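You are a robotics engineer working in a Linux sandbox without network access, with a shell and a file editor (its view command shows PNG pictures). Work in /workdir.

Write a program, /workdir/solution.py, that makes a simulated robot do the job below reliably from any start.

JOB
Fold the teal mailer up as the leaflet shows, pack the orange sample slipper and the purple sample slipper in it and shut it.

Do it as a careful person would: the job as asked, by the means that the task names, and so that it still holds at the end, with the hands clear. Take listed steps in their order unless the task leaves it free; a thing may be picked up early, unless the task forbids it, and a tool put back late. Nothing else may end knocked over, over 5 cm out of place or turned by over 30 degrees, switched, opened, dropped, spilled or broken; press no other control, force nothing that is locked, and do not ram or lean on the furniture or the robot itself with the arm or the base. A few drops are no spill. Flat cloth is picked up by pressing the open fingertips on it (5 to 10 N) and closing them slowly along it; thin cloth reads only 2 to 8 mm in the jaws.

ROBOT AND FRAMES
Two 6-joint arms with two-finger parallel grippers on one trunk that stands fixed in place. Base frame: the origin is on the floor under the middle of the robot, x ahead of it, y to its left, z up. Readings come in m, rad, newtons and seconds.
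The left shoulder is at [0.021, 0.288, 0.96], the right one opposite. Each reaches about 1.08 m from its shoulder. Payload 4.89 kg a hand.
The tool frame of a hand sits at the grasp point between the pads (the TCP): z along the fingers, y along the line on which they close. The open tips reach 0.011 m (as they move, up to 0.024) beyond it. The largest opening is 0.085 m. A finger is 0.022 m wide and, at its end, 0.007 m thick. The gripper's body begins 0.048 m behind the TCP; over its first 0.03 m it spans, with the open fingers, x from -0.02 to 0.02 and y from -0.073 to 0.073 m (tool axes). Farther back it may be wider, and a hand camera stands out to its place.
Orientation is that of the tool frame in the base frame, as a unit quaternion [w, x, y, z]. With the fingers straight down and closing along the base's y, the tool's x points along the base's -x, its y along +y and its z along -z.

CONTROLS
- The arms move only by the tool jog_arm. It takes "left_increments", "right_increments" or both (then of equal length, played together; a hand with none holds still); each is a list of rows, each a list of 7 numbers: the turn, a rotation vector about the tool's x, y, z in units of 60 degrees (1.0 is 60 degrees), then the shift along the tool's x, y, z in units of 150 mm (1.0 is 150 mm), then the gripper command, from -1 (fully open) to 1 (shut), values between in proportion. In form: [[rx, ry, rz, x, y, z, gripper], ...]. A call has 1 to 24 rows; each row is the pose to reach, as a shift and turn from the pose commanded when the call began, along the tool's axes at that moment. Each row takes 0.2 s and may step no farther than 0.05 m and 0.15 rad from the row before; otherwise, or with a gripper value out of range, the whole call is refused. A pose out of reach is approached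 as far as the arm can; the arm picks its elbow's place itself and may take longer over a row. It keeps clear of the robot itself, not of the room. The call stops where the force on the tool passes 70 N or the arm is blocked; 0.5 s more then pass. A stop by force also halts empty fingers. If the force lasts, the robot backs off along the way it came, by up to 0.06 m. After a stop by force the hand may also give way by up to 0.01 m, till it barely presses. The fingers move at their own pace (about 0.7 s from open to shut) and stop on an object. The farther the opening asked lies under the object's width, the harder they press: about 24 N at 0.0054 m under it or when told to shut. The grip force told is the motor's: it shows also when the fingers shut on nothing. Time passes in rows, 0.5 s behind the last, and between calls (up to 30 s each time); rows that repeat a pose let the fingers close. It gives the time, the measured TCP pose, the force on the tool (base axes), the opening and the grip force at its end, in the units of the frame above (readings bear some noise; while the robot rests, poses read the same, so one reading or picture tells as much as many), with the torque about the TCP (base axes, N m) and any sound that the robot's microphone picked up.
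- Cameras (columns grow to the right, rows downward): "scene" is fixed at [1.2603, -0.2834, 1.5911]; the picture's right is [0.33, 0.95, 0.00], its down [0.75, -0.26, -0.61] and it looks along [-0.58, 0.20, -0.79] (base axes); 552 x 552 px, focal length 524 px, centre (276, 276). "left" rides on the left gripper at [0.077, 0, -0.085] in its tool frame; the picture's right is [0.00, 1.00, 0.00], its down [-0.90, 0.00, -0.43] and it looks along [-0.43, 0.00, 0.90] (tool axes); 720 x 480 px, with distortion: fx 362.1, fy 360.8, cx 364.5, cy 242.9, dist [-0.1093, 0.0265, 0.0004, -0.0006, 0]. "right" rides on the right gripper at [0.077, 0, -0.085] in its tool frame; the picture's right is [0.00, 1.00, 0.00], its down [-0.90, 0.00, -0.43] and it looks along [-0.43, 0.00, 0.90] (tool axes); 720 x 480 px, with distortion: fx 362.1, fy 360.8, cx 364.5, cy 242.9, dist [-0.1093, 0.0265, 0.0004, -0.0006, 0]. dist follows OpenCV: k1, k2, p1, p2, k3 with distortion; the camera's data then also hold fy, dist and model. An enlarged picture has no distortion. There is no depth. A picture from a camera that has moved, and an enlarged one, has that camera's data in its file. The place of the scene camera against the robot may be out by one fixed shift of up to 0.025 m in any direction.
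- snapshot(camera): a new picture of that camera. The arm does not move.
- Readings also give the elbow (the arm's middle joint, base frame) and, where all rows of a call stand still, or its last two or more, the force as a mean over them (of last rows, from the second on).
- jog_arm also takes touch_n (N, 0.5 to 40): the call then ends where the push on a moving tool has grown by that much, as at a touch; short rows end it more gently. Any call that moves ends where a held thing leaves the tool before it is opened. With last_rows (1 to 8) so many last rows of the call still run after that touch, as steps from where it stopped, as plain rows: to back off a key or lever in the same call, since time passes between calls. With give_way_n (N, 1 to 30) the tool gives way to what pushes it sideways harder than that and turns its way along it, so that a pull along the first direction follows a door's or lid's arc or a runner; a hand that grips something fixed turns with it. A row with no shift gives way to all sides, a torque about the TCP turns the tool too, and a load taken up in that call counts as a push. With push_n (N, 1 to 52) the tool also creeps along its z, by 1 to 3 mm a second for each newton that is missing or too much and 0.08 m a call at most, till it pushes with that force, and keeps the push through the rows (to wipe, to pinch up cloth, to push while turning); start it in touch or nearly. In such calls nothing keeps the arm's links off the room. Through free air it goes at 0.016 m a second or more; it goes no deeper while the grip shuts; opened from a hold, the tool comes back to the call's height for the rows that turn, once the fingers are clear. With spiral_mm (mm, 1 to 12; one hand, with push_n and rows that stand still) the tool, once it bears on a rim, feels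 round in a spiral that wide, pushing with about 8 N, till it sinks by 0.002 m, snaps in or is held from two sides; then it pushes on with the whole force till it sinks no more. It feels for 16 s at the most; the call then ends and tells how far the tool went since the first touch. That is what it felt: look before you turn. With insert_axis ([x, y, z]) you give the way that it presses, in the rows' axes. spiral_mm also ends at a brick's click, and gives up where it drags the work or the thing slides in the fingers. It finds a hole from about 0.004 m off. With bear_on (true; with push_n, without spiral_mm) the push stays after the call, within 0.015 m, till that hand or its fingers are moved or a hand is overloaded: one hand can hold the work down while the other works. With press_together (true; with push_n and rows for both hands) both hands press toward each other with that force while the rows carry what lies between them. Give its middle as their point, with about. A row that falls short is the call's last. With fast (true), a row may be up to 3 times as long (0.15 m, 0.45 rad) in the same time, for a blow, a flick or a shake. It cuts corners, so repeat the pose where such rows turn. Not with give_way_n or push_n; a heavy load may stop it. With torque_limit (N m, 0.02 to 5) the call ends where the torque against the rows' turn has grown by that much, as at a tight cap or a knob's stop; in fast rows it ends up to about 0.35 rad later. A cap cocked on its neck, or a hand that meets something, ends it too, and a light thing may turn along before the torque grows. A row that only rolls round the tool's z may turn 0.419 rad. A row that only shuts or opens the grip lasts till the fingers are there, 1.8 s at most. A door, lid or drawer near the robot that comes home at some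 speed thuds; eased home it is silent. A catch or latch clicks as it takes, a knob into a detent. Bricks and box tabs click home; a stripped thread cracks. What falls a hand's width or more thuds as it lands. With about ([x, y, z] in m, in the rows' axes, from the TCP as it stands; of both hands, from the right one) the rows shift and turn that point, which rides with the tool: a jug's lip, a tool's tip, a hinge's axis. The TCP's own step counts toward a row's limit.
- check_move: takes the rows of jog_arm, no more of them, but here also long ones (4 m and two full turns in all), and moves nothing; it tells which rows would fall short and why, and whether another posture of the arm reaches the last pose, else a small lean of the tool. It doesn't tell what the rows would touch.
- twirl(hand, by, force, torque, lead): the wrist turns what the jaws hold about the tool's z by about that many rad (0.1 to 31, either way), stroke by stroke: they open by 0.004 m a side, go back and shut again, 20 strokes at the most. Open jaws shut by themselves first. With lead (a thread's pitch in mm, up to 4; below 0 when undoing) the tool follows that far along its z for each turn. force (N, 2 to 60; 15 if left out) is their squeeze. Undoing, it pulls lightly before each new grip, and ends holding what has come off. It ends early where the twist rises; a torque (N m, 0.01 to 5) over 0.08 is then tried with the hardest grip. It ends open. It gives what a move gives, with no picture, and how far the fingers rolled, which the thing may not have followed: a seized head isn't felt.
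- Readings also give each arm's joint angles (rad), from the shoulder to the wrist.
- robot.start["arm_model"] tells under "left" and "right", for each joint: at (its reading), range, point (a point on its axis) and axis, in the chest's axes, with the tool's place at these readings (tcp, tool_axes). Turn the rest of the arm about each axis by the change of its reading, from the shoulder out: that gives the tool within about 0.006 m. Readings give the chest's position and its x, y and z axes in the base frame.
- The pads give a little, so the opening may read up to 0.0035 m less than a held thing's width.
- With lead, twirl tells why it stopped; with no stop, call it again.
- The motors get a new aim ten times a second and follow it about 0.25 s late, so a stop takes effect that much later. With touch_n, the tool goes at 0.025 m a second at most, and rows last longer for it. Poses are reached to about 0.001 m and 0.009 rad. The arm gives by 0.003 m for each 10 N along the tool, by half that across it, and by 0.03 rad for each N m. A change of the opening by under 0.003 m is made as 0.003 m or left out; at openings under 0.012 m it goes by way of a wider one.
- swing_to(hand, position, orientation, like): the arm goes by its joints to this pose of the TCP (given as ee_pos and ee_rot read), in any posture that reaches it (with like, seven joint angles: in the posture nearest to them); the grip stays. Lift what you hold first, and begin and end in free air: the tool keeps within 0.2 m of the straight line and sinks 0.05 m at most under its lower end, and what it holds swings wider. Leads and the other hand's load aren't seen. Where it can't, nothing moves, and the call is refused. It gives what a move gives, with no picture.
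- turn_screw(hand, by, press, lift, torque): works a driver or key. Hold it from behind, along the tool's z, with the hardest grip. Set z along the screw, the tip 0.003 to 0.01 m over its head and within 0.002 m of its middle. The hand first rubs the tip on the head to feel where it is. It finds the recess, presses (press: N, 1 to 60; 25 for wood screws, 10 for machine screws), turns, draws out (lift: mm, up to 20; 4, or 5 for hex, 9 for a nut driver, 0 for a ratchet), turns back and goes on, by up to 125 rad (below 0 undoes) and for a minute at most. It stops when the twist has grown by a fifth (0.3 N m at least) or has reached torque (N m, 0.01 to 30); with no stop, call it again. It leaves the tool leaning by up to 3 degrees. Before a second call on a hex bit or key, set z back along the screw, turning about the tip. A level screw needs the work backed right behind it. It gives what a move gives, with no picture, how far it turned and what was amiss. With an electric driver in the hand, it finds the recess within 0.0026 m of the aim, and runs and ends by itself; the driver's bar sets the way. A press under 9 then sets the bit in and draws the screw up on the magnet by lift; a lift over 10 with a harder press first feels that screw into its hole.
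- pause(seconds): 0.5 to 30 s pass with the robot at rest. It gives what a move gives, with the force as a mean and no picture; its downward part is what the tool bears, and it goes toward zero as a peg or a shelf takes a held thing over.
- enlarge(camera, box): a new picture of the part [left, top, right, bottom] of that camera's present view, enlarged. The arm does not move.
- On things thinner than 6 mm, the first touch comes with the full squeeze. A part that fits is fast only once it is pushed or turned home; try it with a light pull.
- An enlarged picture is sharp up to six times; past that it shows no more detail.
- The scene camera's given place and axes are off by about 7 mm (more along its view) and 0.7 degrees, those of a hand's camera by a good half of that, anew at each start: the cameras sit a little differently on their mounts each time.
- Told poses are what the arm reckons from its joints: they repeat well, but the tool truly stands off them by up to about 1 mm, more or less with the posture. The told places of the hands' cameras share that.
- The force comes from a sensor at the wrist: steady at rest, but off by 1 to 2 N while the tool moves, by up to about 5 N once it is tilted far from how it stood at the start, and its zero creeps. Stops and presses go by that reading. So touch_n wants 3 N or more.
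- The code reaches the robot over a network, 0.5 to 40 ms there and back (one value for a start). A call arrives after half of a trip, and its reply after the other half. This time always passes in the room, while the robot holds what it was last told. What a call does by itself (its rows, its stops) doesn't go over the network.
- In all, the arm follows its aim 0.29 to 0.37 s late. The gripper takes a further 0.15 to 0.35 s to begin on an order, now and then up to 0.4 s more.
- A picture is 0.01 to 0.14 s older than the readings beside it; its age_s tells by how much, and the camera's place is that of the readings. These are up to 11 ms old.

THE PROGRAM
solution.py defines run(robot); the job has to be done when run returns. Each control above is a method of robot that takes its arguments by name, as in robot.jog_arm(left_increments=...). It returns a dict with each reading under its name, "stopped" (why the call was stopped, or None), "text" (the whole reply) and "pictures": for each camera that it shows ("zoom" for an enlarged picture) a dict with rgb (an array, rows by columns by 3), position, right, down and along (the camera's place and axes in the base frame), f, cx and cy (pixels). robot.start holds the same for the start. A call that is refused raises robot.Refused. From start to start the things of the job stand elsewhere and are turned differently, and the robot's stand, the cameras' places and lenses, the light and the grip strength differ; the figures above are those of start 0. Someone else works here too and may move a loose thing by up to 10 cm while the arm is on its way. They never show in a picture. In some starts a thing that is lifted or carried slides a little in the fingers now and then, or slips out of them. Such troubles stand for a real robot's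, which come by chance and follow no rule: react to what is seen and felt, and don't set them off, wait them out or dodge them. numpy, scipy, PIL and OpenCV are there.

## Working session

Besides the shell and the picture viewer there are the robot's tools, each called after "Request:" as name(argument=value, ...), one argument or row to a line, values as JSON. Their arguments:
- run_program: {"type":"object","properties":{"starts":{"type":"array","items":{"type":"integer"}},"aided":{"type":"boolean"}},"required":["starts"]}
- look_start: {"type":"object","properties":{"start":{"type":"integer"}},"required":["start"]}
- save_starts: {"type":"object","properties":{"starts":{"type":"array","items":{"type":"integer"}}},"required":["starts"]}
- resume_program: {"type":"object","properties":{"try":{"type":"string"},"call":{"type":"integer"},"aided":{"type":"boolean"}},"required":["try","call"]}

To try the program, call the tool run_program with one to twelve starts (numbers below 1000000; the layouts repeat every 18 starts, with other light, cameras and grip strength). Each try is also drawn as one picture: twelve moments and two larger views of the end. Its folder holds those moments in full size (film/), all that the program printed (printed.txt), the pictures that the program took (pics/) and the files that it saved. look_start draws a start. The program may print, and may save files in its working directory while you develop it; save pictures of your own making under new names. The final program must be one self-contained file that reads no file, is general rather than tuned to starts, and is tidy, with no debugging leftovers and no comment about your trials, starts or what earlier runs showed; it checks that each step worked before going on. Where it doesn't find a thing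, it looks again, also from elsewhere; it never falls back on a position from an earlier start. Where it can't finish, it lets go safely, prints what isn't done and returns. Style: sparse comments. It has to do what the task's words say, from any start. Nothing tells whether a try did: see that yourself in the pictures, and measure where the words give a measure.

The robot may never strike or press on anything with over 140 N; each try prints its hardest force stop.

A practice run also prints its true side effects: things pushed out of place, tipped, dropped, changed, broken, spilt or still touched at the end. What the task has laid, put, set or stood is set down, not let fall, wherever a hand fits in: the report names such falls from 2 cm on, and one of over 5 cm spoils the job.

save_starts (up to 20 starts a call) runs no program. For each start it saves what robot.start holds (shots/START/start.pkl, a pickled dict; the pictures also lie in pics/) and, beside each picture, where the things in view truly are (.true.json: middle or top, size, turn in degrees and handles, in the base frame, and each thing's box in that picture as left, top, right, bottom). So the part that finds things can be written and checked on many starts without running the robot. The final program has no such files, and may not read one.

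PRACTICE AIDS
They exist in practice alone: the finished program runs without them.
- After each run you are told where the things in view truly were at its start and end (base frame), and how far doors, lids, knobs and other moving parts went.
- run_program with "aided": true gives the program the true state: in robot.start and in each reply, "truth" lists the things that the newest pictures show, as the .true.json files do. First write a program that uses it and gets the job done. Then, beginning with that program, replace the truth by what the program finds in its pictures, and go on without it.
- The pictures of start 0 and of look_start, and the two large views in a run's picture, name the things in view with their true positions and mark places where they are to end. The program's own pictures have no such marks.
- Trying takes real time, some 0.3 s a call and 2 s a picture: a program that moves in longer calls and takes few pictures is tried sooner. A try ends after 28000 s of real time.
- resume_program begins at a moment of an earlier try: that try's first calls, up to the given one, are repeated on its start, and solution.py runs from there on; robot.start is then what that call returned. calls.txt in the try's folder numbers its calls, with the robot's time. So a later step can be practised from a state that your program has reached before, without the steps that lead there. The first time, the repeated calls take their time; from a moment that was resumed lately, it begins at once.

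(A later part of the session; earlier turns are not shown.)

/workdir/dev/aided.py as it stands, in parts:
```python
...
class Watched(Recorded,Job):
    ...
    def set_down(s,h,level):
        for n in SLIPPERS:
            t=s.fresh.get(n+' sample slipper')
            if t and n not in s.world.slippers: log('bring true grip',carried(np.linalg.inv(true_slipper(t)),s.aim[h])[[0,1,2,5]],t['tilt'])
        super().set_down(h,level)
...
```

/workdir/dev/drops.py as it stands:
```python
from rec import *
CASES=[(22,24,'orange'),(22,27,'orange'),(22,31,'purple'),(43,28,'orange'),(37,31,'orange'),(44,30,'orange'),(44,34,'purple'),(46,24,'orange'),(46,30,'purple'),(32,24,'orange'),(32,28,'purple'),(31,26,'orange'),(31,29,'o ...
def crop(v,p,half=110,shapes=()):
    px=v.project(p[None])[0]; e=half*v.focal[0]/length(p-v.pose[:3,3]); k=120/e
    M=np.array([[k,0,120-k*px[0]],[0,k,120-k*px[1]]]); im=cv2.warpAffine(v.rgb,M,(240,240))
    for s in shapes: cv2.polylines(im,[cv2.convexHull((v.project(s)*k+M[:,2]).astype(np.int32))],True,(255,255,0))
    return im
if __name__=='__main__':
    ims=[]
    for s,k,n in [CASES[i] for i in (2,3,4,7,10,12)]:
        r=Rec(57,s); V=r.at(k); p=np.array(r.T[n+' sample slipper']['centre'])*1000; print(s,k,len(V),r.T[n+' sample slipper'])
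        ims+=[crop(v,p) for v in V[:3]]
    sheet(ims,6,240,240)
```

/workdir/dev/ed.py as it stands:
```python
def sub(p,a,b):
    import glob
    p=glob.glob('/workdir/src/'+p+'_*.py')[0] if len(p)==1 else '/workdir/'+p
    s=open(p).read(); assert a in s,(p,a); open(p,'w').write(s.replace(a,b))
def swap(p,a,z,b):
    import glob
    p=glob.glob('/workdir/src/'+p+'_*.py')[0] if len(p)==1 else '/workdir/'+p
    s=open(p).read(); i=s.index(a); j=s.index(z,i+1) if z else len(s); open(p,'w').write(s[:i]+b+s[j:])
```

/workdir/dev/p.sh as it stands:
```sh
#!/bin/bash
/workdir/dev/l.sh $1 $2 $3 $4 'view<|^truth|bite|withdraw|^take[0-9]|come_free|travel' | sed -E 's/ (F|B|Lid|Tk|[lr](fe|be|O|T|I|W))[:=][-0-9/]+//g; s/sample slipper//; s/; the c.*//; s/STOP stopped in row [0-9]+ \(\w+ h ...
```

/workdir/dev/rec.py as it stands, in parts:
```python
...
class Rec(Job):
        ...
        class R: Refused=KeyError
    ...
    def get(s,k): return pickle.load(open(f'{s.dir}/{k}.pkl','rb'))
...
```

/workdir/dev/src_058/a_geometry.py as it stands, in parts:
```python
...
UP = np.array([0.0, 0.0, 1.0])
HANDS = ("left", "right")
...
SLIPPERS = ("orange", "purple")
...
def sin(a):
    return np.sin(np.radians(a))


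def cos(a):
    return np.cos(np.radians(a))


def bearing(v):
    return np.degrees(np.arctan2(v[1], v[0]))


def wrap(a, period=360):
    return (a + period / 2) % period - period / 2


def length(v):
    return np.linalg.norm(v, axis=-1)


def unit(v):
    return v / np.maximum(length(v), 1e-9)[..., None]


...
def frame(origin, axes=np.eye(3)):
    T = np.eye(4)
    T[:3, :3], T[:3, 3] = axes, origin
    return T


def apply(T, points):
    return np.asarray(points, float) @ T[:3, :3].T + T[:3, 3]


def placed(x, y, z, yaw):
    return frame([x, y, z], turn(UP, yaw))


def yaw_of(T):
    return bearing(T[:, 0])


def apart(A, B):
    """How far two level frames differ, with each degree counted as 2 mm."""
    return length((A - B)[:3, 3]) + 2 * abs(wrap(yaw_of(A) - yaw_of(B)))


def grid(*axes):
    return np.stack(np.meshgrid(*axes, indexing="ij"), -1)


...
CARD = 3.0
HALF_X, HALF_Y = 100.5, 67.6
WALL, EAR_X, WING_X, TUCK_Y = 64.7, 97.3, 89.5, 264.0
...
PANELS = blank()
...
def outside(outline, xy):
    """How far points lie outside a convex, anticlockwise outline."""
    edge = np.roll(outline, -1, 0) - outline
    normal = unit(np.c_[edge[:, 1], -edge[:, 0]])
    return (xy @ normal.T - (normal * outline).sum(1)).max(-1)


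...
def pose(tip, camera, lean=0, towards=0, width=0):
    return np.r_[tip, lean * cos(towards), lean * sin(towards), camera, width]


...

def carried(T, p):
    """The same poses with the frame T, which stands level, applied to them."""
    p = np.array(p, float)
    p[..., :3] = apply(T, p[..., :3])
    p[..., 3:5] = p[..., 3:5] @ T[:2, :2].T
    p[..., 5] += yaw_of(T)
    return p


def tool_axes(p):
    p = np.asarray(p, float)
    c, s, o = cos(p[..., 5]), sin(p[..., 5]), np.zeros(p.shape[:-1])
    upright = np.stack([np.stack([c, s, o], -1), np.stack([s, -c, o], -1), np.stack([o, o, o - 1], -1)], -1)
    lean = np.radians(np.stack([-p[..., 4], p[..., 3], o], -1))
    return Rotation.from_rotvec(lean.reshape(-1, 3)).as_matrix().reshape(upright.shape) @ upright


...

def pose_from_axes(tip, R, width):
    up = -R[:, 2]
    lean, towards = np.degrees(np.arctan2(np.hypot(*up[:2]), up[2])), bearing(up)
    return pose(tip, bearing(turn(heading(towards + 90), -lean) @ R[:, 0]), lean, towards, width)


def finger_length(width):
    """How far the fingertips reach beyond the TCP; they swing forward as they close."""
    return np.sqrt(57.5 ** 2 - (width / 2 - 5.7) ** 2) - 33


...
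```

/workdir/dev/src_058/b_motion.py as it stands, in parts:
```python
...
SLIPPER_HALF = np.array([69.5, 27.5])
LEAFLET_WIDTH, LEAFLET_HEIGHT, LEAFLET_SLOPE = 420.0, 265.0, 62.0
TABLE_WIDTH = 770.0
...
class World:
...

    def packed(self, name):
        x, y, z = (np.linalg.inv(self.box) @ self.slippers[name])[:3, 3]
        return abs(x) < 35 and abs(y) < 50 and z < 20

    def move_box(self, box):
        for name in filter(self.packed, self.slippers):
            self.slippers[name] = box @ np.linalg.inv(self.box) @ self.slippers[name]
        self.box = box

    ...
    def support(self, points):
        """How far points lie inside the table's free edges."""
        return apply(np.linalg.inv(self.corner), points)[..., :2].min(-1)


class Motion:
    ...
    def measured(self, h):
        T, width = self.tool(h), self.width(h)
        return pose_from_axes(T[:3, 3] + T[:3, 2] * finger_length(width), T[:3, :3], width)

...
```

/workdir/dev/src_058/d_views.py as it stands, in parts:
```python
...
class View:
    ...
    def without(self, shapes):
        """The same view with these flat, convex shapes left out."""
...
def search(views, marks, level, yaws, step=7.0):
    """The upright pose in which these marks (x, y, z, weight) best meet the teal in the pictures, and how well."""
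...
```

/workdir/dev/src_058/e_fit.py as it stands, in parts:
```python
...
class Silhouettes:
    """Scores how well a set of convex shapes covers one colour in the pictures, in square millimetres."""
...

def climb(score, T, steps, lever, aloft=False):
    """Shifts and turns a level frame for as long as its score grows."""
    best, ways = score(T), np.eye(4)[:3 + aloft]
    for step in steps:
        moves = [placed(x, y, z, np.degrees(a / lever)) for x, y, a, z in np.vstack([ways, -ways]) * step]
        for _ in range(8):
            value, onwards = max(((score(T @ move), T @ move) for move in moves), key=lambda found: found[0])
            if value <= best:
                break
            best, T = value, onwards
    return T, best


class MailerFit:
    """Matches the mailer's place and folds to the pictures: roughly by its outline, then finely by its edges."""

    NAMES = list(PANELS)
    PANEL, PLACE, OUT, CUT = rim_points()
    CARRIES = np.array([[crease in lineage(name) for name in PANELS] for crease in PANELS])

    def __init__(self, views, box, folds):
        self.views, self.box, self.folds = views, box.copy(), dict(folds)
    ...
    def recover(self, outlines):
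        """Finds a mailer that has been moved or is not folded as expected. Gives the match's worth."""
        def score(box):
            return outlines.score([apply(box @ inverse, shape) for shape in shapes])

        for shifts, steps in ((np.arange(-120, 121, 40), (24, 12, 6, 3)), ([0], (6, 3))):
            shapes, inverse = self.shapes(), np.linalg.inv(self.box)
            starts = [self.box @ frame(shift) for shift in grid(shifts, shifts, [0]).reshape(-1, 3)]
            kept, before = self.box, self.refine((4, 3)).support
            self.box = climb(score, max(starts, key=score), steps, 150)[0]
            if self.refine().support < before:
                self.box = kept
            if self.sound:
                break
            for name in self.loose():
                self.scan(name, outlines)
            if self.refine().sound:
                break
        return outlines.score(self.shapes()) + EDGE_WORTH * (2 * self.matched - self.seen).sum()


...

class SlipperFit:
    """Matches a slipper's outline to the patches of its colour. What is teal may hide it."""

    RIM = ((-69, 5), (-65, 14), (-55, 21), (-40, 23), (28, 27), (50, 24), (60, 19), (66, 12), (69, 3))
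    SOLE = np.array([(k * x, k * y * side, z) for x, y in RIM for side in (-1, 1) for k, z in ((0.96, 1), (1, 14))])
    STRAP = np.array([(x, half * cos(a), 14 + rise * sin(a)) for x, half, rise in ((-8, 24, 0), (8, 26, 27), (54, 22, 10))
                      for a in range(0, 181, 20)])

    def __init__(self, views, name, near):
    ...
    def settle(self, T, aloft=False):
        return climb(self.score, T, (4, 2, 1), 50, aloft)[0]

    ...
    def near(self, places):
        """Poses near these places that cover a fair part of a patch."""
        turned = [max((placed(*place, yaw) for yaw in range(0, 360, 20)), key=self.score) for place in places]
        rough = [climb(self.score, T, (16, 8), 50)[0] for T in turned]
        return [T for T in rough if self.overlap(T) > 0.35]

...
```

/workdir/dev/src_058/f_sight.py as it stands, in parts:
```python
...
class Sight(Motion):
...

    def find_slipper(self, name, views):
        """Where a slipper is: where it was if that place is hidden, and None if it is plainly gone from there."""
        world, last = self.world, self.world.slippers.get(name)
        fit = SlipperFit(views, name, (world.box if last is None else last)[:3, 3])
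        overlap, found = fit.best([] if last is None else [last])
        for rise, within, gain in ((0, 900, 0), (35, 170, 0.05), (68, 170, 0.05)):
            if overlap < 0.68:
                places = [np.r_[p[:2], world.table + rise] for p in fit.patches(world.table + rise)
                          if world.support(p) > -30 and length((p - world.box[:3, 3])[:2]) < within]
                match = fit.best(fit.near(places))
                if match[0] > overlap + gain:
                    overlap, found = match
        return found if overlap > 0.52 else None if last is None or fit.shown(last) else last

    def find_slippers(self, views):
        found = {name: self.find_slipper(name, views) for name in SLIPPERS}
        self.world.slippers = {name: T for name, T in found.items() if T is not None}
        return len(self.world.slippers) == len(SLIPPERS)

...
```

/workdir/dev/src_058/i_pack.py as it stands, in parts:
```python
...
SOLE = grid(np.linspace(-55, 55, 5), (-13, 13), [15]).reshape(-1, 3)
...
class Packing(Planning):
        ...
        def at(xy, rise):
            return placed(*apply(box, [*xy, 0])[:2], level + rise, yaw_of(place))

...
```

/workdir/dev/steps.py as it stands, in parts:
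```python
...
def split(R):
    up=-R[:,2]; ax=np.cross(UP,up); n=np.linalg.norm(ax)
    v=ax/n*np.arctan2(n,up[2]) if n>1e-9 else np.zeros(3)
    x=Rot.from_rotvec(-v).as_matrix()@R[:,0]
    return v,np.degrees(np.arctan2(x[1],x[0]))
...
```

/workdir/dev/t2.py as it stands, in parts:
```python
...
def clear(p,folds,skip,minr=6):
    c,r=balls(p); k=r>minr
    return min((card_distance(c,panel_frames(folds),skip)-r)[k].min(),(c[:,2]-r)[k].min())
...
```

View /workdir/pics/t.png

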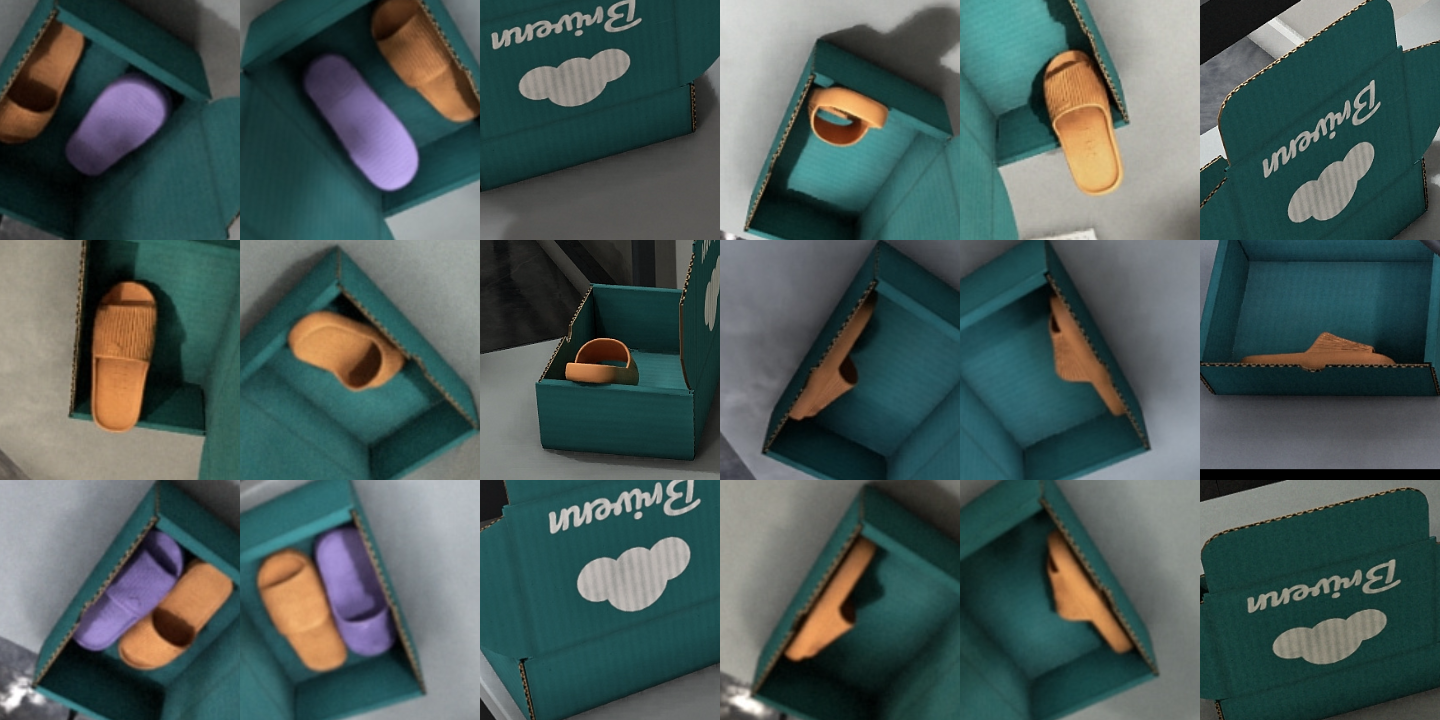

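```bash
cd /workdir/dev && cat > a.py <<'E'
from ed import *
swap('e','def climb(','class MailerFit','''def climb(score, T, steps, lever, level=True):
    """Shifts and turns a frame for as long as its score grows."""
    best, ways = score(T), np.diag([1, 1, 1 / lever, 1, 1 / lever, 2 / lever])[:3 if level else 6]
    for step in steps:
        moves = [frame([x - 16 * pitch, y + 16 * roll, z], Rotation.from_rotvec([roll, pitch, yaw]).as_matrix())
                 for x, y, yaw, z, pitch, roll in np.vstack([ways, -ways]) * step]
        for _ in range(8):
            value, onwards = max(((score(T @ move), T @ move) for move in moves), key=lambda found: found[0])
            if value <= best:
                break
            best, T = value, onwards
    return T


''')
sub('e','climb(score, max(starts, key=score), steps, 150)[0]','climb(score, max(starts, key=score), steps, 150)')
swap('e','class SlipperFit',None,'''def slipper_spots(views, name, level):
    """Where the patches of a slipper's colour lie if they are on the table, and where the rays to two of them meet."""
    rays, lying, meeting = [], [], []
    for view in views:
        mask, eye = view.layers[name] * view.layers["clear"] > 0.6, view.pose[:3, 3]
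        _, _, sizes, middles = cv2.connectedComponentsWithStats(mask.astype(np.uint8))
        for size, ray in zip(sizes[1:, 4], view.rays(middles)[1:]):
            far = (level + 18 - eye[2]) / min(ray[2], -0.1)
            if 900 < size * (far / view.focal[0]) ** 2 < 25000:
                rays.append((eye, ray))
                lying.append(eye + far * ray)
    for (a, u), (b, v) in itertools.combinations(rays, 2):
        s, t = np.linalg.lstsq(np.c_[u, -v], b - a, rcond=None)[0]
        if u @ v < 0.95 and min(s, t) > 100 and length(a + s * u - b - t * v) < 35:
            meeting.append((a + s * u + b + t * v) / 2)
    return [[p for i, p in enumerate(spots) if all(length(p - q) > 25 for q in spots[:i])] for spots in (lying, meeting)]


class SlipperFit:
    """Matches a slipper's outline to the patches of its colour near a spot. Card and the other slipper may hide it."""

    def __init__(self, views, name, spot, card):
        colour, open_, self.spot = [view.layers[name] for view in views], [], spot
        for view, own in zip(views, colour):
            normals = [np.cross(p[1] - p[0], p[-1] - p[0]) for p in card]
            screens = [p for p, n in zip(card, normals) if (view.pose[:3, 3] - p[0]) @ n * ((spot - p[0]) @ n) < 0]
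            screened = cv2.dilate(1 - view.without(screens).layers["clear"], None)
            other = sum(view.layers[slipper] for slipper in SLIPPERS) - own
            open_.append(np.maximum(own, 1 - np.maximum(screened, 0.6 * other)))
        self.colour, self.area, self.gain = (Silhouettes(views, gains, spot, 1) for gains in (
            colour, open_, [c - o / 2 for c, o in zip(colour, open_)]))

    def shapes(self, T, margin=0):
        middle = np.array([0, 0, 14])
        return [apply(T, shape + (shape - middle) * margin / np.r_[SLIPPER_HALF, 27]) for shape in (SOLE, STRAP)]

    def score(self, T):
        return self.gain.score(self.shapes(T))

    def shown(self, T):
        return self.area.score(self.shapes(T)) > 4000

    def match(self, T):
        """The share by which outline and colour overlap, and the pose."""
        inside, around = (self.colour.score(self.shapes(T, margin)) for margin in (0, 18))
        return self.shown(T) * inside / (self.area.score(self.shapes(T)) + around - inside + 800), T

    def upright(self, level):
        T = max((placed(*self.spot[:2], level, yaw) for yaw in range(0, 360, 20)), key=self.score)
        T = climb(self.score, T, (16, 8), 50)
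        if self.match(T)[0] > 0.35:
            T = max((climb(self.score, T @ placed(0, 0, 0, yaw), (4, 2, 1), 50) for yaw in (0, 180)), key=self.score)
        return self.match(T)

    def tumbled(self):
        angles = grid(np.arange(0, 360, 30), np.arange(-60, 61, 30), np.arange(0, 360, 90)).reshape(-1, 3)
        poses = [frame(self.spot - 18 * R[:, 2], R) for R in Rotation.from_euler("ZYX", angles, True).as_matrix()]
        for count, steps in ((40, (10,)), (20, (6, 3)), (5, (3, 1.5, 1))):
            poses = [climb(self.score, T, steps, 50, False) for T in sorted(poses, key=self.score)[-count:]]
        return self.match(max(poses, key=self.score))
''')
sub('b','''LEAFLET_WIDTH, LEAFLET_HEIGHT''','''SOLE = np.array([(k * x, k * y * side, z) for side in (-1, 1) for k, z in ((0.96, 1), (1, 14)) for x, y in (
    (-69, 5), (-65, 14), (-55, 21), (-40, 23), (28, 27), (50, 24), (60, 19), (66, 12), (69, 3))])
STRAP = np.array([(x, half * cos(a), 14 + rise * sin(a)) for x, half, rise in ((-8, 24, 0), (8, 26, 27), (54, 22, 10))
                  for a in range(0, 181, 20)])
LEAFLET_WIDTH, LEAFLET_HEIGHT''')
sub('i','SOLE','FOOTBED')
E
python3 a.py && cat > t13.py <<'E'
from drops import *
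import time
def show(T,Bi):
    L=Bi@T; return f"{apply(L,[0,0,20.5]).round()} {Rotation.from_matrix(L[:3,:3]).as_euler('ZYX',True).round()}".replace('.','')
ims=[]
if __name__=='__main__':
  for s,k,n in CASES:
    r=Rec(57,s); V=r.at(k); A=r.D['after']; Bi=np.linalg.inv(A['box']); t=r.T[n+' sample slipper']; p=np.array(t['centre'])*1000
    card=MailerFit(V,A['box'],A['folds']).shapes(); lv=A['box'][2,3]; t0=time.time()
    ly,me=slipper_spots(V,n,lv); near=lambda S:[q for q in S if length(q-A['box'][:3,3])<200]
    a=max([SlipperFit(V,n,q,card).upright(lv+2) for q in near(ly)],key=lambda m:m[0]); t1=time.time()
    b=max([(0,np.eye(4))]+[SlipperFit(V,n,q,card).tumbled() for q in near(me)],key=lambda m:m[0])
    print(s,k,apply(Bi,p).round(),round(wrap(t['yaw']+90-yaw_of(A['box']))),t['tilt'],f'| {a[0]:.2f}',show(a[1],Bi),f'| {b[0]:.2f}',show(b[1],Bi),len(near(ly)),len(near(me)),f'{t1-t0:.1f} {time.time()-t1:.1f}')
E
python3 t13.py | sed -E 's/ +/ /g'
```

```text
22 24 [ 9. -99. 21.] -10 0 | 0.86 [ 8 -98 23] [-9 0 0] | 0.88 [ 7 -98 -2] [ -12 0 -177] 2 1 0.1 1.3
22 27 [ -6. -40. 24.] 5 0 | 0.89 [ -5 -39 23] [5 0 0] | 0.89 [ -6 -38 23] [ 5 -0 -4] 1 1 0.1 1.3
22 31 [-20. 42. 22.] -2 152 | 0.76 [-24 46 23] [180 0 0] | 0.86 [-20 38 27] [-173 -20 161] 1 1 0.0 1.1
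43 28 [-72. -30. 71.] 1 58 | 0.45 [-79 -25 22] [13 0 0] | 0.71 [-72 -31 72] [-2 56 -0] 2 1 0.1 1.2
37 31 [ 31. -29. 54.] -178 30 | 0.64 [ 44 -26 22] [4 0 0] | 0.85 [ 31 -28 54] [-177 30 -0] 3 1 0.2 1.3
44 30 [ 23. -33. 23.] 3 0 | 0.88 [ 22 -35 23] [4 0 0] | 0.88 [ 23 -38 24] [ 4 0 14] 1 1 0.0 1.4
44 34 [10. 17. 23.] -177 0 | 0.84 [14 16 23] [-176 0 0] | 0.85 [15 19 21] [-175 -4 10] 1 1 0.0 1.1
46 24 [ -4. -47. 29.] -92 90 | 0.57 [ 20 -49 22] [178 0 0] | 0.84 [ -4 -49 32] [ 0 -5 -96] 1 1 0.1 1.2
46 30 [ 9. 28. 24.] 177 0 | 0.85 [ 9 29 23] [177 0 0] | 0.87 [10 33 22] [179 -2 17] 1 1 0.1 1.2
32 24 [-6. 12. 24.] 0 0 | 0.87 [-9 12 22] [-0 0 0] | 0.87 [-9 15 22] [ -2 -1 -10] 1 1 0.1 1.3
32 28 [ -4. -39. 28.] 176 11 | 0.85 [ -8 -37 22] [177 0 0] | 0.86 [ -1 -35 7] [176 -3 158] 1 1 0.1 1.3
31 26 [ 11. -122. 21.] 13 0 | 0.86 [ 11 -122 22] [13 0 0] | 0.88 [ 11 -122 -3] [ 14 1 -180] 2 1 0.1 1.2
31 29 [-14. -38. 29.] -92 90 | 0.68 [-22 -46 23] [4 0 0] | 0.84 [-12 -41 34] [ -1 -5 -100] 1 1 0.1 1.0
```

```bash
cd /workdir && grep -h "set_down" runs/05[467]_start*/log.txt | sed -E 's/ (F|B|Lid|Tk|[lr](fe|be|O|T|I|W))[:=][-0-9/]+//g; s/ +/ /g; s/\[ /[/g' | python3 -c "
import sys,re
for l in sys.stdin:
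    m=re.search(r'[LR]\[(\S+) (\S+) ([^\] ]+)',l); x,y,z=map(float,m.groups())
    if abs(x)<100 and abs(y)<70: print(f'{z:.0f}'+('*' if 'STOP' in l else ''),end=' ')
"; echo; grep -h "bring true grip" runs/05[67]_start*/log.txt | sed -E 's/ +/ /g; s/bring true grip//' | head -70 | tr '\n' ';'
```

```text
28* 21 25 27 22 25 21* 25* 21 26* 22* 24 21* 26* 21 25 21 24* 21 27* 20* 24 21* 27* 21 26* 23 24 
 [32.1 2.8 15.3 91.7] 1; [26.5 -1.3 19.3 90.8] 2; [34.4 0.1 16.3 91.8] 2; [34.5 0.3 17.3 93.8] 2; [33.7 -0.8 17.3 93.8] 2; [34.5 -0.3 16.3 92.8] 2; [34.5 -0.3 17.3 92.8] 2; [34.9 -1.7 17.3 93.8] 2; [34.5 -0.3 17. 92.8] 2; [35.4 0.8 16.3 92.8] 2; [34.4 0.7 16.3 92.8] 2; [34.5 -0.9 16.3 91.8] 2; [34.7 -0.7 16.3 93.8] 2; [34.1 4.7 15. 92. ] 2; [34.2 1.9 15.1 96.2] 9; [ -22.7 -1.4 7.7 -177. ] 2; [ 34.5 -1.4 15. -92.8] 2; [26.8 -0.3 17.5 91.2] 2; [ 35. -0.4 18.6 271.4] 2; [36.8 3.7 24.2 92.2] 2; [ 34.8 -0.4 15.5 -272.6] 2; [33.1 -1. 17.3 94.2] 2; [-21.7 0.6 4.3 180.2] 0; [33.9 2.8 20.4 94.9] 2; [ -22.1 -0.4 9. -178.7] 0; [34.3 1.4 15.3 86.9] 2; [32. 1.6 21.1 91. ] 2; [37.9 -3.9 25.9 85.2] 9; [ 25.9 -1.8 27.5 -94. ] 1; [35.5 1.1 17.8 87.4] 2; [33.2 2.8 16. 92.2] 3; [ 35.5 -1.2 19.1 271.2] 2; [-45.8 0.6 12.1 374.2] 1; [ 34.9 1.5 16. -273.7] 2; [35.7 0.9 16.4 93.2] 2; [ 26.6 -2.5 22.5 268.3] 3; [30.5 0.5 11.5 -6.8] 2; [ 35. -0.4 16.4 -272.8] 2; [35.3 3.2 14.4 92.8] 3; [ 37.3 -1.1 19.2 -91.1] 4; [36.3 -0.3 16.7 88.9] 3; [26.9 0.5 19.2 91.8] 2; [34.4 3.2 15.5 92.5] 2; [38.5 -2.4 25. 83.5] 2; [ 35.4 -3.8 15.4 -267.3] 2; [-28.1 1.8 6.4 355.8] 0; [35.4 0.6 18.5 91.7] 3; [26. 0.1 21.2 92. ] 2; [27.1 -3.1 17.2 92. ] 2; [34.4 -5.4 18.3 89.5] 2; [ 35.7 0.8 16. -274.2] 2; [33.3 4.1 14.9 92.3] 3;
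```

```bash
cd /workdir/dev && cat > a.py <<'E'
from ed import *
swap('a','def carried(','def tool_axes','''def carried(T, p):
    """The same poses with the frame T applied to them."""
    p = np.array(p, float)
    p[..., :3] = apply(T, p[..., :3])
    if not is_level(T):
        return pose_from_axes(p[..., :3], T[:3, :3] @ tool_axes(p), p[..., 6])
    p[..., 3:5] = p[..., 3:5] @ T[:2, :2].T
    p[..., 5] += yaw_of(T)
    return p


''')
swap('a','def pose_from_axes(','def finger_length','''def pose_from_axes(tip, R, width):
    up, p = -R[..., 2], np.zeros((*tip.shape[:-1], 7))
    p[..., :3], p[..., 6] = tip, width
    p[..., 3:5] = unit(up[..., :2]) * np.degrees(np.arctan2(length(up[..., :2]), up[..., 2]))[..., None]
    p[..., 5] = bearing((tool_axes(p) * R[..., :1]).sum(-2).T * -1) * -1 + 180
    return p


''')
sub('a','''    p[..., 5] = bearing((tool_axes(p) * R[..., :1]).sum(-2).T * -1) * -1 + 180
''','''    p[..., 5] = -bearing((tool_axes(p) * R[..., :1]).sum(-2).T)
''')
sub('a','''def apart(A, B):
    """How far two level frames differ, with each degree counted as 2 mm."""
    return length((A - B)[:3, 3]) + 2 * abs(wrap(yaw_of(A) - yaw_of(B)))
''','''def is_level(T):
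    return T[2, 2] > 0.9999


def apart(A, B):
    """How far two frames differ, with each degree of yaw counted as 2 mm."""
    return length((A - B)[:3, 3]) + 2 * abs(wrap(yaw_of(A) - yaw_of(B)))
''')
swap('b','    def packed(self','    def move_box','''    def in_box(self, name):
        return apply(np.linalg.inv(self.box) @ self.slippers[name], np.vstack([SOLE, STRAP]))

    def packed(self, name):
        return (np.abs(self.in_box(name)) < [HALF_X + 3, HALF_Y + 12, WALL + 10]).all()

    def clear_of_lid(self, name):
        points = self.in_box(name)
        return np.abs(points[:, 0]).max() < WING_X + 4 and points[:, 1].min() > 4 - HALF_Y and points[:, 2].max() < WALL

''')
sub('e','''    def __init__(self, views, name, spot, card):
        colour, open_, self.spot = [view.layers[name] for view in views], [], spot
        for view, own in zip(views, colour):
            normals = [np.cross(p[1] - p[0], p[-1] - p[0]) for p in card]
''','''    def __init__(self, views, name, spot, world):
        self.spot, self.level = spot, world.table
        card = MailerFit(views, world.box, world.folds).shapes()
        normals = [np.cross(p[1] - p[0], p[-1] - p[0]) for p in card]
        colour, open_ = [view.layers[name] for view in views], []
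        for view, own in zip(views, colour):
''')
sub('e','''    def score(self, T):
        return self.gain.score(self.shapes(T))
''','''    def score(self, T):
        shapes = self.shapes(T)
        return self.gain.score(shapes) - 100 * max(self.level - min(shape[:, 2].min() for shape in shapes), 0)
''')
swap('e','    def upright(self','    def tumbled','''    def settle(self, T):
        """The best match close to this pose, whichever way the toe points."""
        found = [climb(self.score, T @ placed(0, 0, 0, yaw), (4, 2, 1), 50, is_level(T)) for yaw in (0, 180)]
        return self.match(max(found, key=self.score))

    def upright(self):
        T = max((placed(*self.spot[:2], self.level, yaw) for yaw in range(0, 360, 20)), key=self.score)
        overlap, T = self.match(climb(self.score, T, (16, 8), 50))
        return self.settle(T) if overlap > 0.35 else (overlap, T)

''')
sub('e','''        self.spot, self.level = spot, world.table
''','''        self.spot, self.level = spot, world.table + CARD * world.over_base(spot)
''')
sub('b','''    def in_box(self, name):''','''    def over_base(self, point, margin=0):
        return outside(PANELS["base"][3], apply(np.linalg.inv(self.box), point)[:2]) < margin

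    def in_box(self, name):''')
swap('f','    def find_slipper(self','    def find_slippers','''    def find_slipper(self, name, views):
        """Where a slipper is: where it was if that place is hidden, and None if it is plainly gone from there."""
        world, last = self.world, self.world.slippers.get(name)
        overlap, found, hidden = 0, None, False
        if last is not None:
            fit = SlipperFit(views, name, apply(last, UP * 18), world)
            (overlap, found), hidden = fit.settle(last), not fit.shown(last)
        lying, aloft = slipper_spots(views, name, world.table)
        for spots, method, lead in (([p for p in lying if world.support(p) > -30], SlipperFit.upright, 0),
                                    ([p for p in aloft if world.over_base(p, 200)], SlipperFit.tumbled, 0.06)):
            if overlap < 0.82 and spots:
                match = max((method(SlipperFit(views, name, spot, world)) for spot in spots), key=lambda m: m[0])
                if match[0] > overlap + lead:
                    overlap, found = match
        return found if overlap > 0.52 else last if hidden else None

''')
E
python3 a.py && cat > t14.py <<'E'
# t14.py RUN:START...: find_slipper on all recorded looks and takes
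from drops import *
from t13 import show
import time,e_fit
LAST=[]
_m=SlipperFit.match
def match(s,T): o=_m(s,T); LAST.append(o); return o
SlipperFit.match=match
for a in sys.argv[1:]:
    r=Rec(*a.split(':')[:2]); O=[]; out=[]; t0=time.time(); rest={}; tum=0; E=[]
    for k in range(r.count):
        D=r.get(k)
        if D['kind'] not in('look','take') or D['after']['folds']['lid']>45: continue
        if D['kind']=='look' and D['after']['folds']['right inner']<80 and k%3: continue
        V=r.at(k); W=r.world; A=D['after']; V=V[:3] if D['kind']=='take' else V[-3:]
        if not V: continue
        W.move_box(A['box']); W.folds=A['folds']; Bi=np.linalg.inv(W.box)
        for n in SLIPPERS:
            t=r.T.get(n+' sample slipper')
            if not t: continue
            p=np.array(t['centre'])*1000
            if D['kind']=='take' and (n not in W.slippers or min(length(r.measured(h)[:3]-p) for h in HANDS)>95): continue
            if n in W.slippers and W.slippers[n][2,3]>W.table+10: del W.slippers[n]
            LAST.clear(); T=r.find_slipper(n,V)
            if T is None: out.append(f'{k}{n[0]} NONE'); continue
            o=max([m[0] for m in LAST if m[1] is T]+[0]); O.append(o); tum+=any(not is_level(m[1]) for m in LAST)
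            e=length(apply(T,[0,0,21])-p); dy=wrap(t['yaw']+90-yaw_of(T)); E.append(e)
            if W.packed(n): rest[n]=f"{n[0]} true {apply(Bi,p)[:2].round()} seen {(Bi@T)[:2,3].round()} {W.clear_of_lid(n)}"
            if e>6 or abs(dy)>6 or not is_level(T) or o<0.7: out.append(f"{D['kind'][0]}{k}{n[0]} o{o:.2f} e{e:.0f} y{dy:.0f}"+('' if is_level(T) else f" tilt {np.degrees(np.arccos(T[2,2])):.0f}/{t['tilt']}"))
    print(a,len(O),np.percentile(O,[10,50,90])*100,f'err {np.median(E):.1f} tumbled {tum} {time.time()-t0:.0f}s',*rest.values(),'|','; '.join(out),flush=True)
E
export OMP_NUM_THREADS=1 OPENBLAS_NUM_THREADS=1; (python3 t14.py 56:41 56:42 56:39 56:35 56:36 56:25 56:33 56:52 54:19 54:26 54:27 > /tmp/a.txt 2>&1 &  python3 t14.py 57:22 57:43 57:37 57:44 57:46 57:32 57:31 54:28 54:29 54:30 54:23 > /tmp/b.txt 2>&1; wait); cat /tmp/a.txt /tmp/b.txt | sed -E 's/ +/ /g; s/\. / /g; s/\.\]/]/g'
```

```text
56:41 22 [82.7 86.7 88.4] err 1.9 tumbled 0 2s o true [-14 33] seen [-15 32] True p true [ 9 -28] seen [ 11 -30] True | l6o o0.56 e960 y107
56:42 24 [81.1 84.1 87.7] err 1.8 tumbled 0 4s o true [-13 34] seen [-13 34] True p true [ 7 -31] seen [ 10 -31] True | 
56:39 26 [80.8 83.6 86.3] err 2.0 tumbled 4 12s o true [-14 29] seen [-15 29] True p true [ 9 -28] seen [ 11 -29] True | 
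56:35 24 [83.1 86.9 88.6] err 1.5 tumbled 0 2s o true [-14 32] seen [-14 31] True p true [ 8 -30] seen [ 12 -31] True | 
Traceback (most recent call last):
 File "/workdir/dev/t14.py", line 28, in <module>
 if W.packed(n): rest[n]=f"{n[0]} true {apply(Bi,p)[:2].round()} seen {(Bi@T)[:2,3].round()} {W.clear_of_lid(n)}"
 ~~~~~~~~^^^
 File "/workdir/src/b_motion.py", line 41, in packed
 return (np.abs(self.in_box(name)) < [HALF_X + 3, HALF_Y + 12, WALL + 10]).all()
 ~~~~~~~~~~~^^^^^^
 File "/workdir/src/b_motion.py", line 38, in in_box
 return apply(np.linalg.inv(self.box) @ self.slippers[name], np.vstack([SOLE, STRAP]))
 ~~~~~~~~~~~~~^^^^^^
KeyError: 'orange'
Traceback (most recent call last):
 File "/workdir/dev/t14.py", line 28, in <module>
 if W.packed(n): rest[n]=f"{n[0]} true {apply(Bi,p)[:2].round()} seen {(Bi@T)[:2,3].round()} {W.clear_of_lid(n)}"
 ~~~~~~~~^^^
 File "/workdir/src/b_motion.py", line 41, in packed
 return (np.abs(self.in_box(name)) < [HALF_X + 3, HALF_Y + 12, WALL + 10]).all()
 ~~~~~~~~~~~^^^^^^
 File "/workdir/src/b_motion.py", line 38, in in_box
 return apply(np.linalg.inv(self.box) @ self.slippers[name], np.vstack([SOLE, STRAP]))
 ~~~~~~~~~~~~~^^^^^^
KeyError: 'orange'
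```

```bash
cd /workdir/dev && sed -i 's/            if W.packed(n): rest/            W.slippers[n]=T\n            if W.packed(n): rest/' t14.py && cat > t14.sh <<'E'
cd /workdir/dev; export OMP_NUM_THREADS=1 OPENBLAS_NUM_THREADS=1; (python3 t14.py 56:41 56:42 56:39 56:35 56:36 56:25 56:33 56:52 54:19 54:26 54:27 > /tmp/a.txt 2>&1 &  python3 t14.py 57:22 57:43 57:37 57:44 57:46 57:32 57:31 54:28 54:29 54:30 54:23 > /tmp/b.txt 2>&1; wait); cat /tmp/a.txt /tmp/b.txt | sed -E 's/ +/ /g; s/\. / /g; s/\.\]/]/g; s/ True//g'
E
bash t14.sh
```

```text
56:41 22 [82.7 86.7 88.4] err 1.9 tumbled 0 2s o true [-14 33] seen [-15 32] p true [ 9 -28] seen [ 11 -30] | l6o o0.56 e960 y107
56:42 24 [81.1 84.1 87.7] err 1.8 tumbled 0 4s o true [-13 34] seen [-13 34] p true [ 7 -31] seen [ 10 -31] | 
56:39 26 [80.8 83.6 86.3] err 2.0 tumbled 4 12s o true [-14 29] seen [-15 29] p true [ 9 -28] seen [ 11 -29] | 
56:35 24 [83.1 86.9 88.6] err 1.5 tumbled 0 2s o true [-14 32] seen [-14 31] p true [ 8 -30] seen [ 12 -31] | 
56:36 34 [79.4 84.7 88.5] err 1.7 tumbled 2 6s o true [11 34] seen [14 35] p true [ 3 -29] seen [ 7 -29] | 
56:25 45 [77 84.5 88.7] err 1.6 tumbled 0 5s | l6o o0.62 e738 y178
56:33 27 [79.5 85.6 87.4] err 1.8 tumbled 0 3s o true [12 33] seen [15 33] p true [ -9 -27] seen [ -9 -26] | 
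56:52 19 [82.6 87.3 89.2] err 1.1 tumbled 0 2s o true [-16 31] seen [-16 31] p true [ 8 -30] seen [ 11 -32] | 
54:19 22 [73.3 84.3 88.6] err 1.4 tumbled 1 4s o true [ 5 34] seen [ 5 36] p true [-11 -32] seen [-14 -31] | l18p o0.00 e1 y1
54:26 27 [66.1 86.2 88.1] err 1.7 tumbled 0 3s o true [ 2 34] seen [ 3 34] p true [-14 -30] seen [-16 -30] | l15p o0.00 e2 y-2; l21p o0.00 e3 y-2; l23p o0.67 e4 y-1; l25p o0.67 e2 y-3; l27p o0.67 e2 y-4; l30p o0.65 e2 y-4
54:27 22 [83.1 86.5 87.8] err 1.6 tumbled 0 2s o true [-0 31] seen [ 0 31] p true [ 5 -29] seen [ 8 -30] | 
57:22 26 [84.2 86.9 88.6] err 3.5 tumbled 4 8s o true [ -6 -39] seen [ -7 -38] False p true [-19 40] seen [-11 33] False | l15p o0.84 e6 y-1; l21p o0.84 e6 y-1; l31p o0.86 e6 y172 tilt 148/152; l32p o0.86 e3 y172 tilt 148/152; l34p o0.87 e4 y174 tilt 149/155; l36p o0.86 e5 y175 tilt 150/159
57:43 57 [79.4 82 87.1] err 3.5 tumbled 31 57s | l6o o0.56 e816 y105; l28o o0.71 e1 y1 tilt 57/58; t29o o0.84 e1 y2 tilt 58/58; l30o o0.87 e27 y3 tilt 143/39; t31o o0.86 e2 y5 tilt 37/39; l32o o0.82 e1 y2 tilt 38/39; t33o o0.87 e3 y5 tilt 38/39; l34o o0.83 e2 y4 tilt 38/39; t35o o0.86 e3 y7 tilt 37/39; l36o o0.71 e24 y4 tilt 140/39; t37o o0.79 e2 y6 tilt 37/38; l38o o0.85 e1 y4 tilt 35/36; t39o o0.87 e4 y3 tilt 35/36; l40o o0.68 e6 y7 tilt 34/36; t41o o0.87 e2 y5 tilt 36/36; l42o o0.81 e1 y7 tilt 36/35; t43o o0.87 e3 y8 tilt 35/35; l44o o0.69 e4 y5 tilt 29/35; t45o o0.87 e1 y5 tilt 34/35; l46o o0.85 e1 y4 tilt 34/35; t47o o0.87 e4 y7 tilt 32/35; l48o o0.82 e2 y5 tilt 34/34; t49o o0.86 e25 y3 tilt 148/34; l50o o0.85 e2 y5 tilt 34/34; t51o o0.88 e1 y5 tilt 33/34; l52o o0.83 e2 y3 tilt 33/33; t53o o0.87 e2 y4 tilt 33/33; l54o o0.82 e1 y3 tilt 33/33; t55o o0.88 e2 y3 tilt 33/33; l56o o0.82 e1 y4 tilt 32/33; t57o o0.88 e1 y5 tilt 32/33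; l58o o0.82 e1 y5 tilt 32/32
57:37 58 [73 84.1 87.9] err 2.5 tumbled 4 19s o true [ 22 -28] seen [ 23 -27] | l15p o0.74 e7 y1; l18p o0.74 e7 y-2; l31o o0.85 e1 y-1 tilt 31/30; t32o o0.86 e3 y-1 tilt 29/30; l33o o0.85 e1 y-1 tilt 31/30; t34o o0.85 e2 y0 tilt 32/30
57:44 33 [71.7 85.3 87.3] err 2.8 tumbled 2 8s o true [ 23 -34] seen [ 25 -34] False p true [ 6 27] seen [ 8 26] | l15p o0.00 e3 y-3; l21p o0.70 e3 y-6; t35p o0.92 e5 y-3 tilt 4/0
57:46 25 [ 0 83.9 90.2] err 3.0 tumbled 8 15s o true [ -4 -46] seen [ -5 -67] False p true [ 9 29] seen [ 9 31] | l15p o0.00 e4 y-2; l21p o0.00 e4 y-4; l24o o0.84 e4 y-92 tilt 91/90; l24p o0.00 e4 y-4; l25o o0.84 e4 y-92 tilt 91/90; l25p o0.00 e4 y-4; l27o o0.84 e3 y-92 tilt 95/90; l30o o0.84 e2 y-90 tilt 95/90; l31o o0.84 e4 y-90 tilt 90/90; l33o o0.84 e3 y-96 tilt 94/90; l35o o0.84 e4 y-91 tilt 91/90
57:32 23 [81.8 83.9 87.4] err 3.0 tumbled 2 10s o true [-7 15] seen [-10 16] p true [ -4 -40] seen [ -3 -37] | l28p o0.85 e6 y-1; l29p o0.84 e11 y-1; l31p o0.83 e8 y2; l33p o0.84 e8 y0
57:31 59 [69.1 83.1 86.9] err 3.8 tumbled 30 49s o true [-14 -38] seen [-14 -61] False | l6o o0.53 e968 y110; l29o o0.84 e6 y-91 tilt 100/90; t30o o0.69 e20 y-97; l31o o0.84 e5 y-91 tilt 105/90; t32o o0.69 e20 y-98; l33o o0.85 e5 y-91 tilt 98/90; t34o o0.67 e20 y-98; l35o o0.85 e4 y-90 tilt 94/90; t36o o0.70 e21 y-97; l37o o0.84 e4 y-91 tilt 100/90; t38o o0.71 e17 y-98; l39o o0.84 e5 y-91 tilt 104/90; t40o o0.70 e21 y-95; l41o o0.84 e7 y-91 tilt 100/90; t42o o0.79 e9 y-90 tilt 85/90; l43o o0.84 e7 y-91 tilt 100/90; t44o o0.69 e18 y-98; l45o o0.85 e5 y-91 tilt 101/90; t46o o0.67 e19 y-98; l47o o0.85 e6 y-90 tilt 97/90; t48o o0.70 e20 y-97; l49o o0.85 e6 y-90 tilt 99/90; t50o o0.68 e20 y-98; l51o o0.85 e7 y-90 tilt 95/90; t52o o0.70 e20 y-98; l53o o0.84 e6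 y-90 tilt 97/90; t54o o0.69 e20 y-98; l55o o0.84 e7 y-92 tilt 102/90; t56o o0.69 e19 y-97; l57o o0.85 e4 y-91 tilt 103/90
54:28 20 [71.4 87.7 89.1] err 1.7 tumbled 0 2s o true [ 1 32] seen [ 2 34] p true [ -6 -31] seen [ -8 -31] | l15p o0.00 e2 y-0; l26p o0.67 e2 y-4
54:29 24 [82.7 86.3 87.9] err 1.8 tumbled 2 12s o true [-3 32] seen [-3 33] p true [ 11 -29] seen [ 13 -29] | 
54:30 31 [85.2 85.9 88.1] err 1.6 tumbled 0 3s o true [-1 32] seen [-2 32] p true [ 14 -29] seen [ 17 -30] | 
54:23 35 [81.8 83.7 91 ] err 1.7 tumbled 0 3s o true [ 1 33] seen [ 2 33] | l6o o0.58 e965 y109
```

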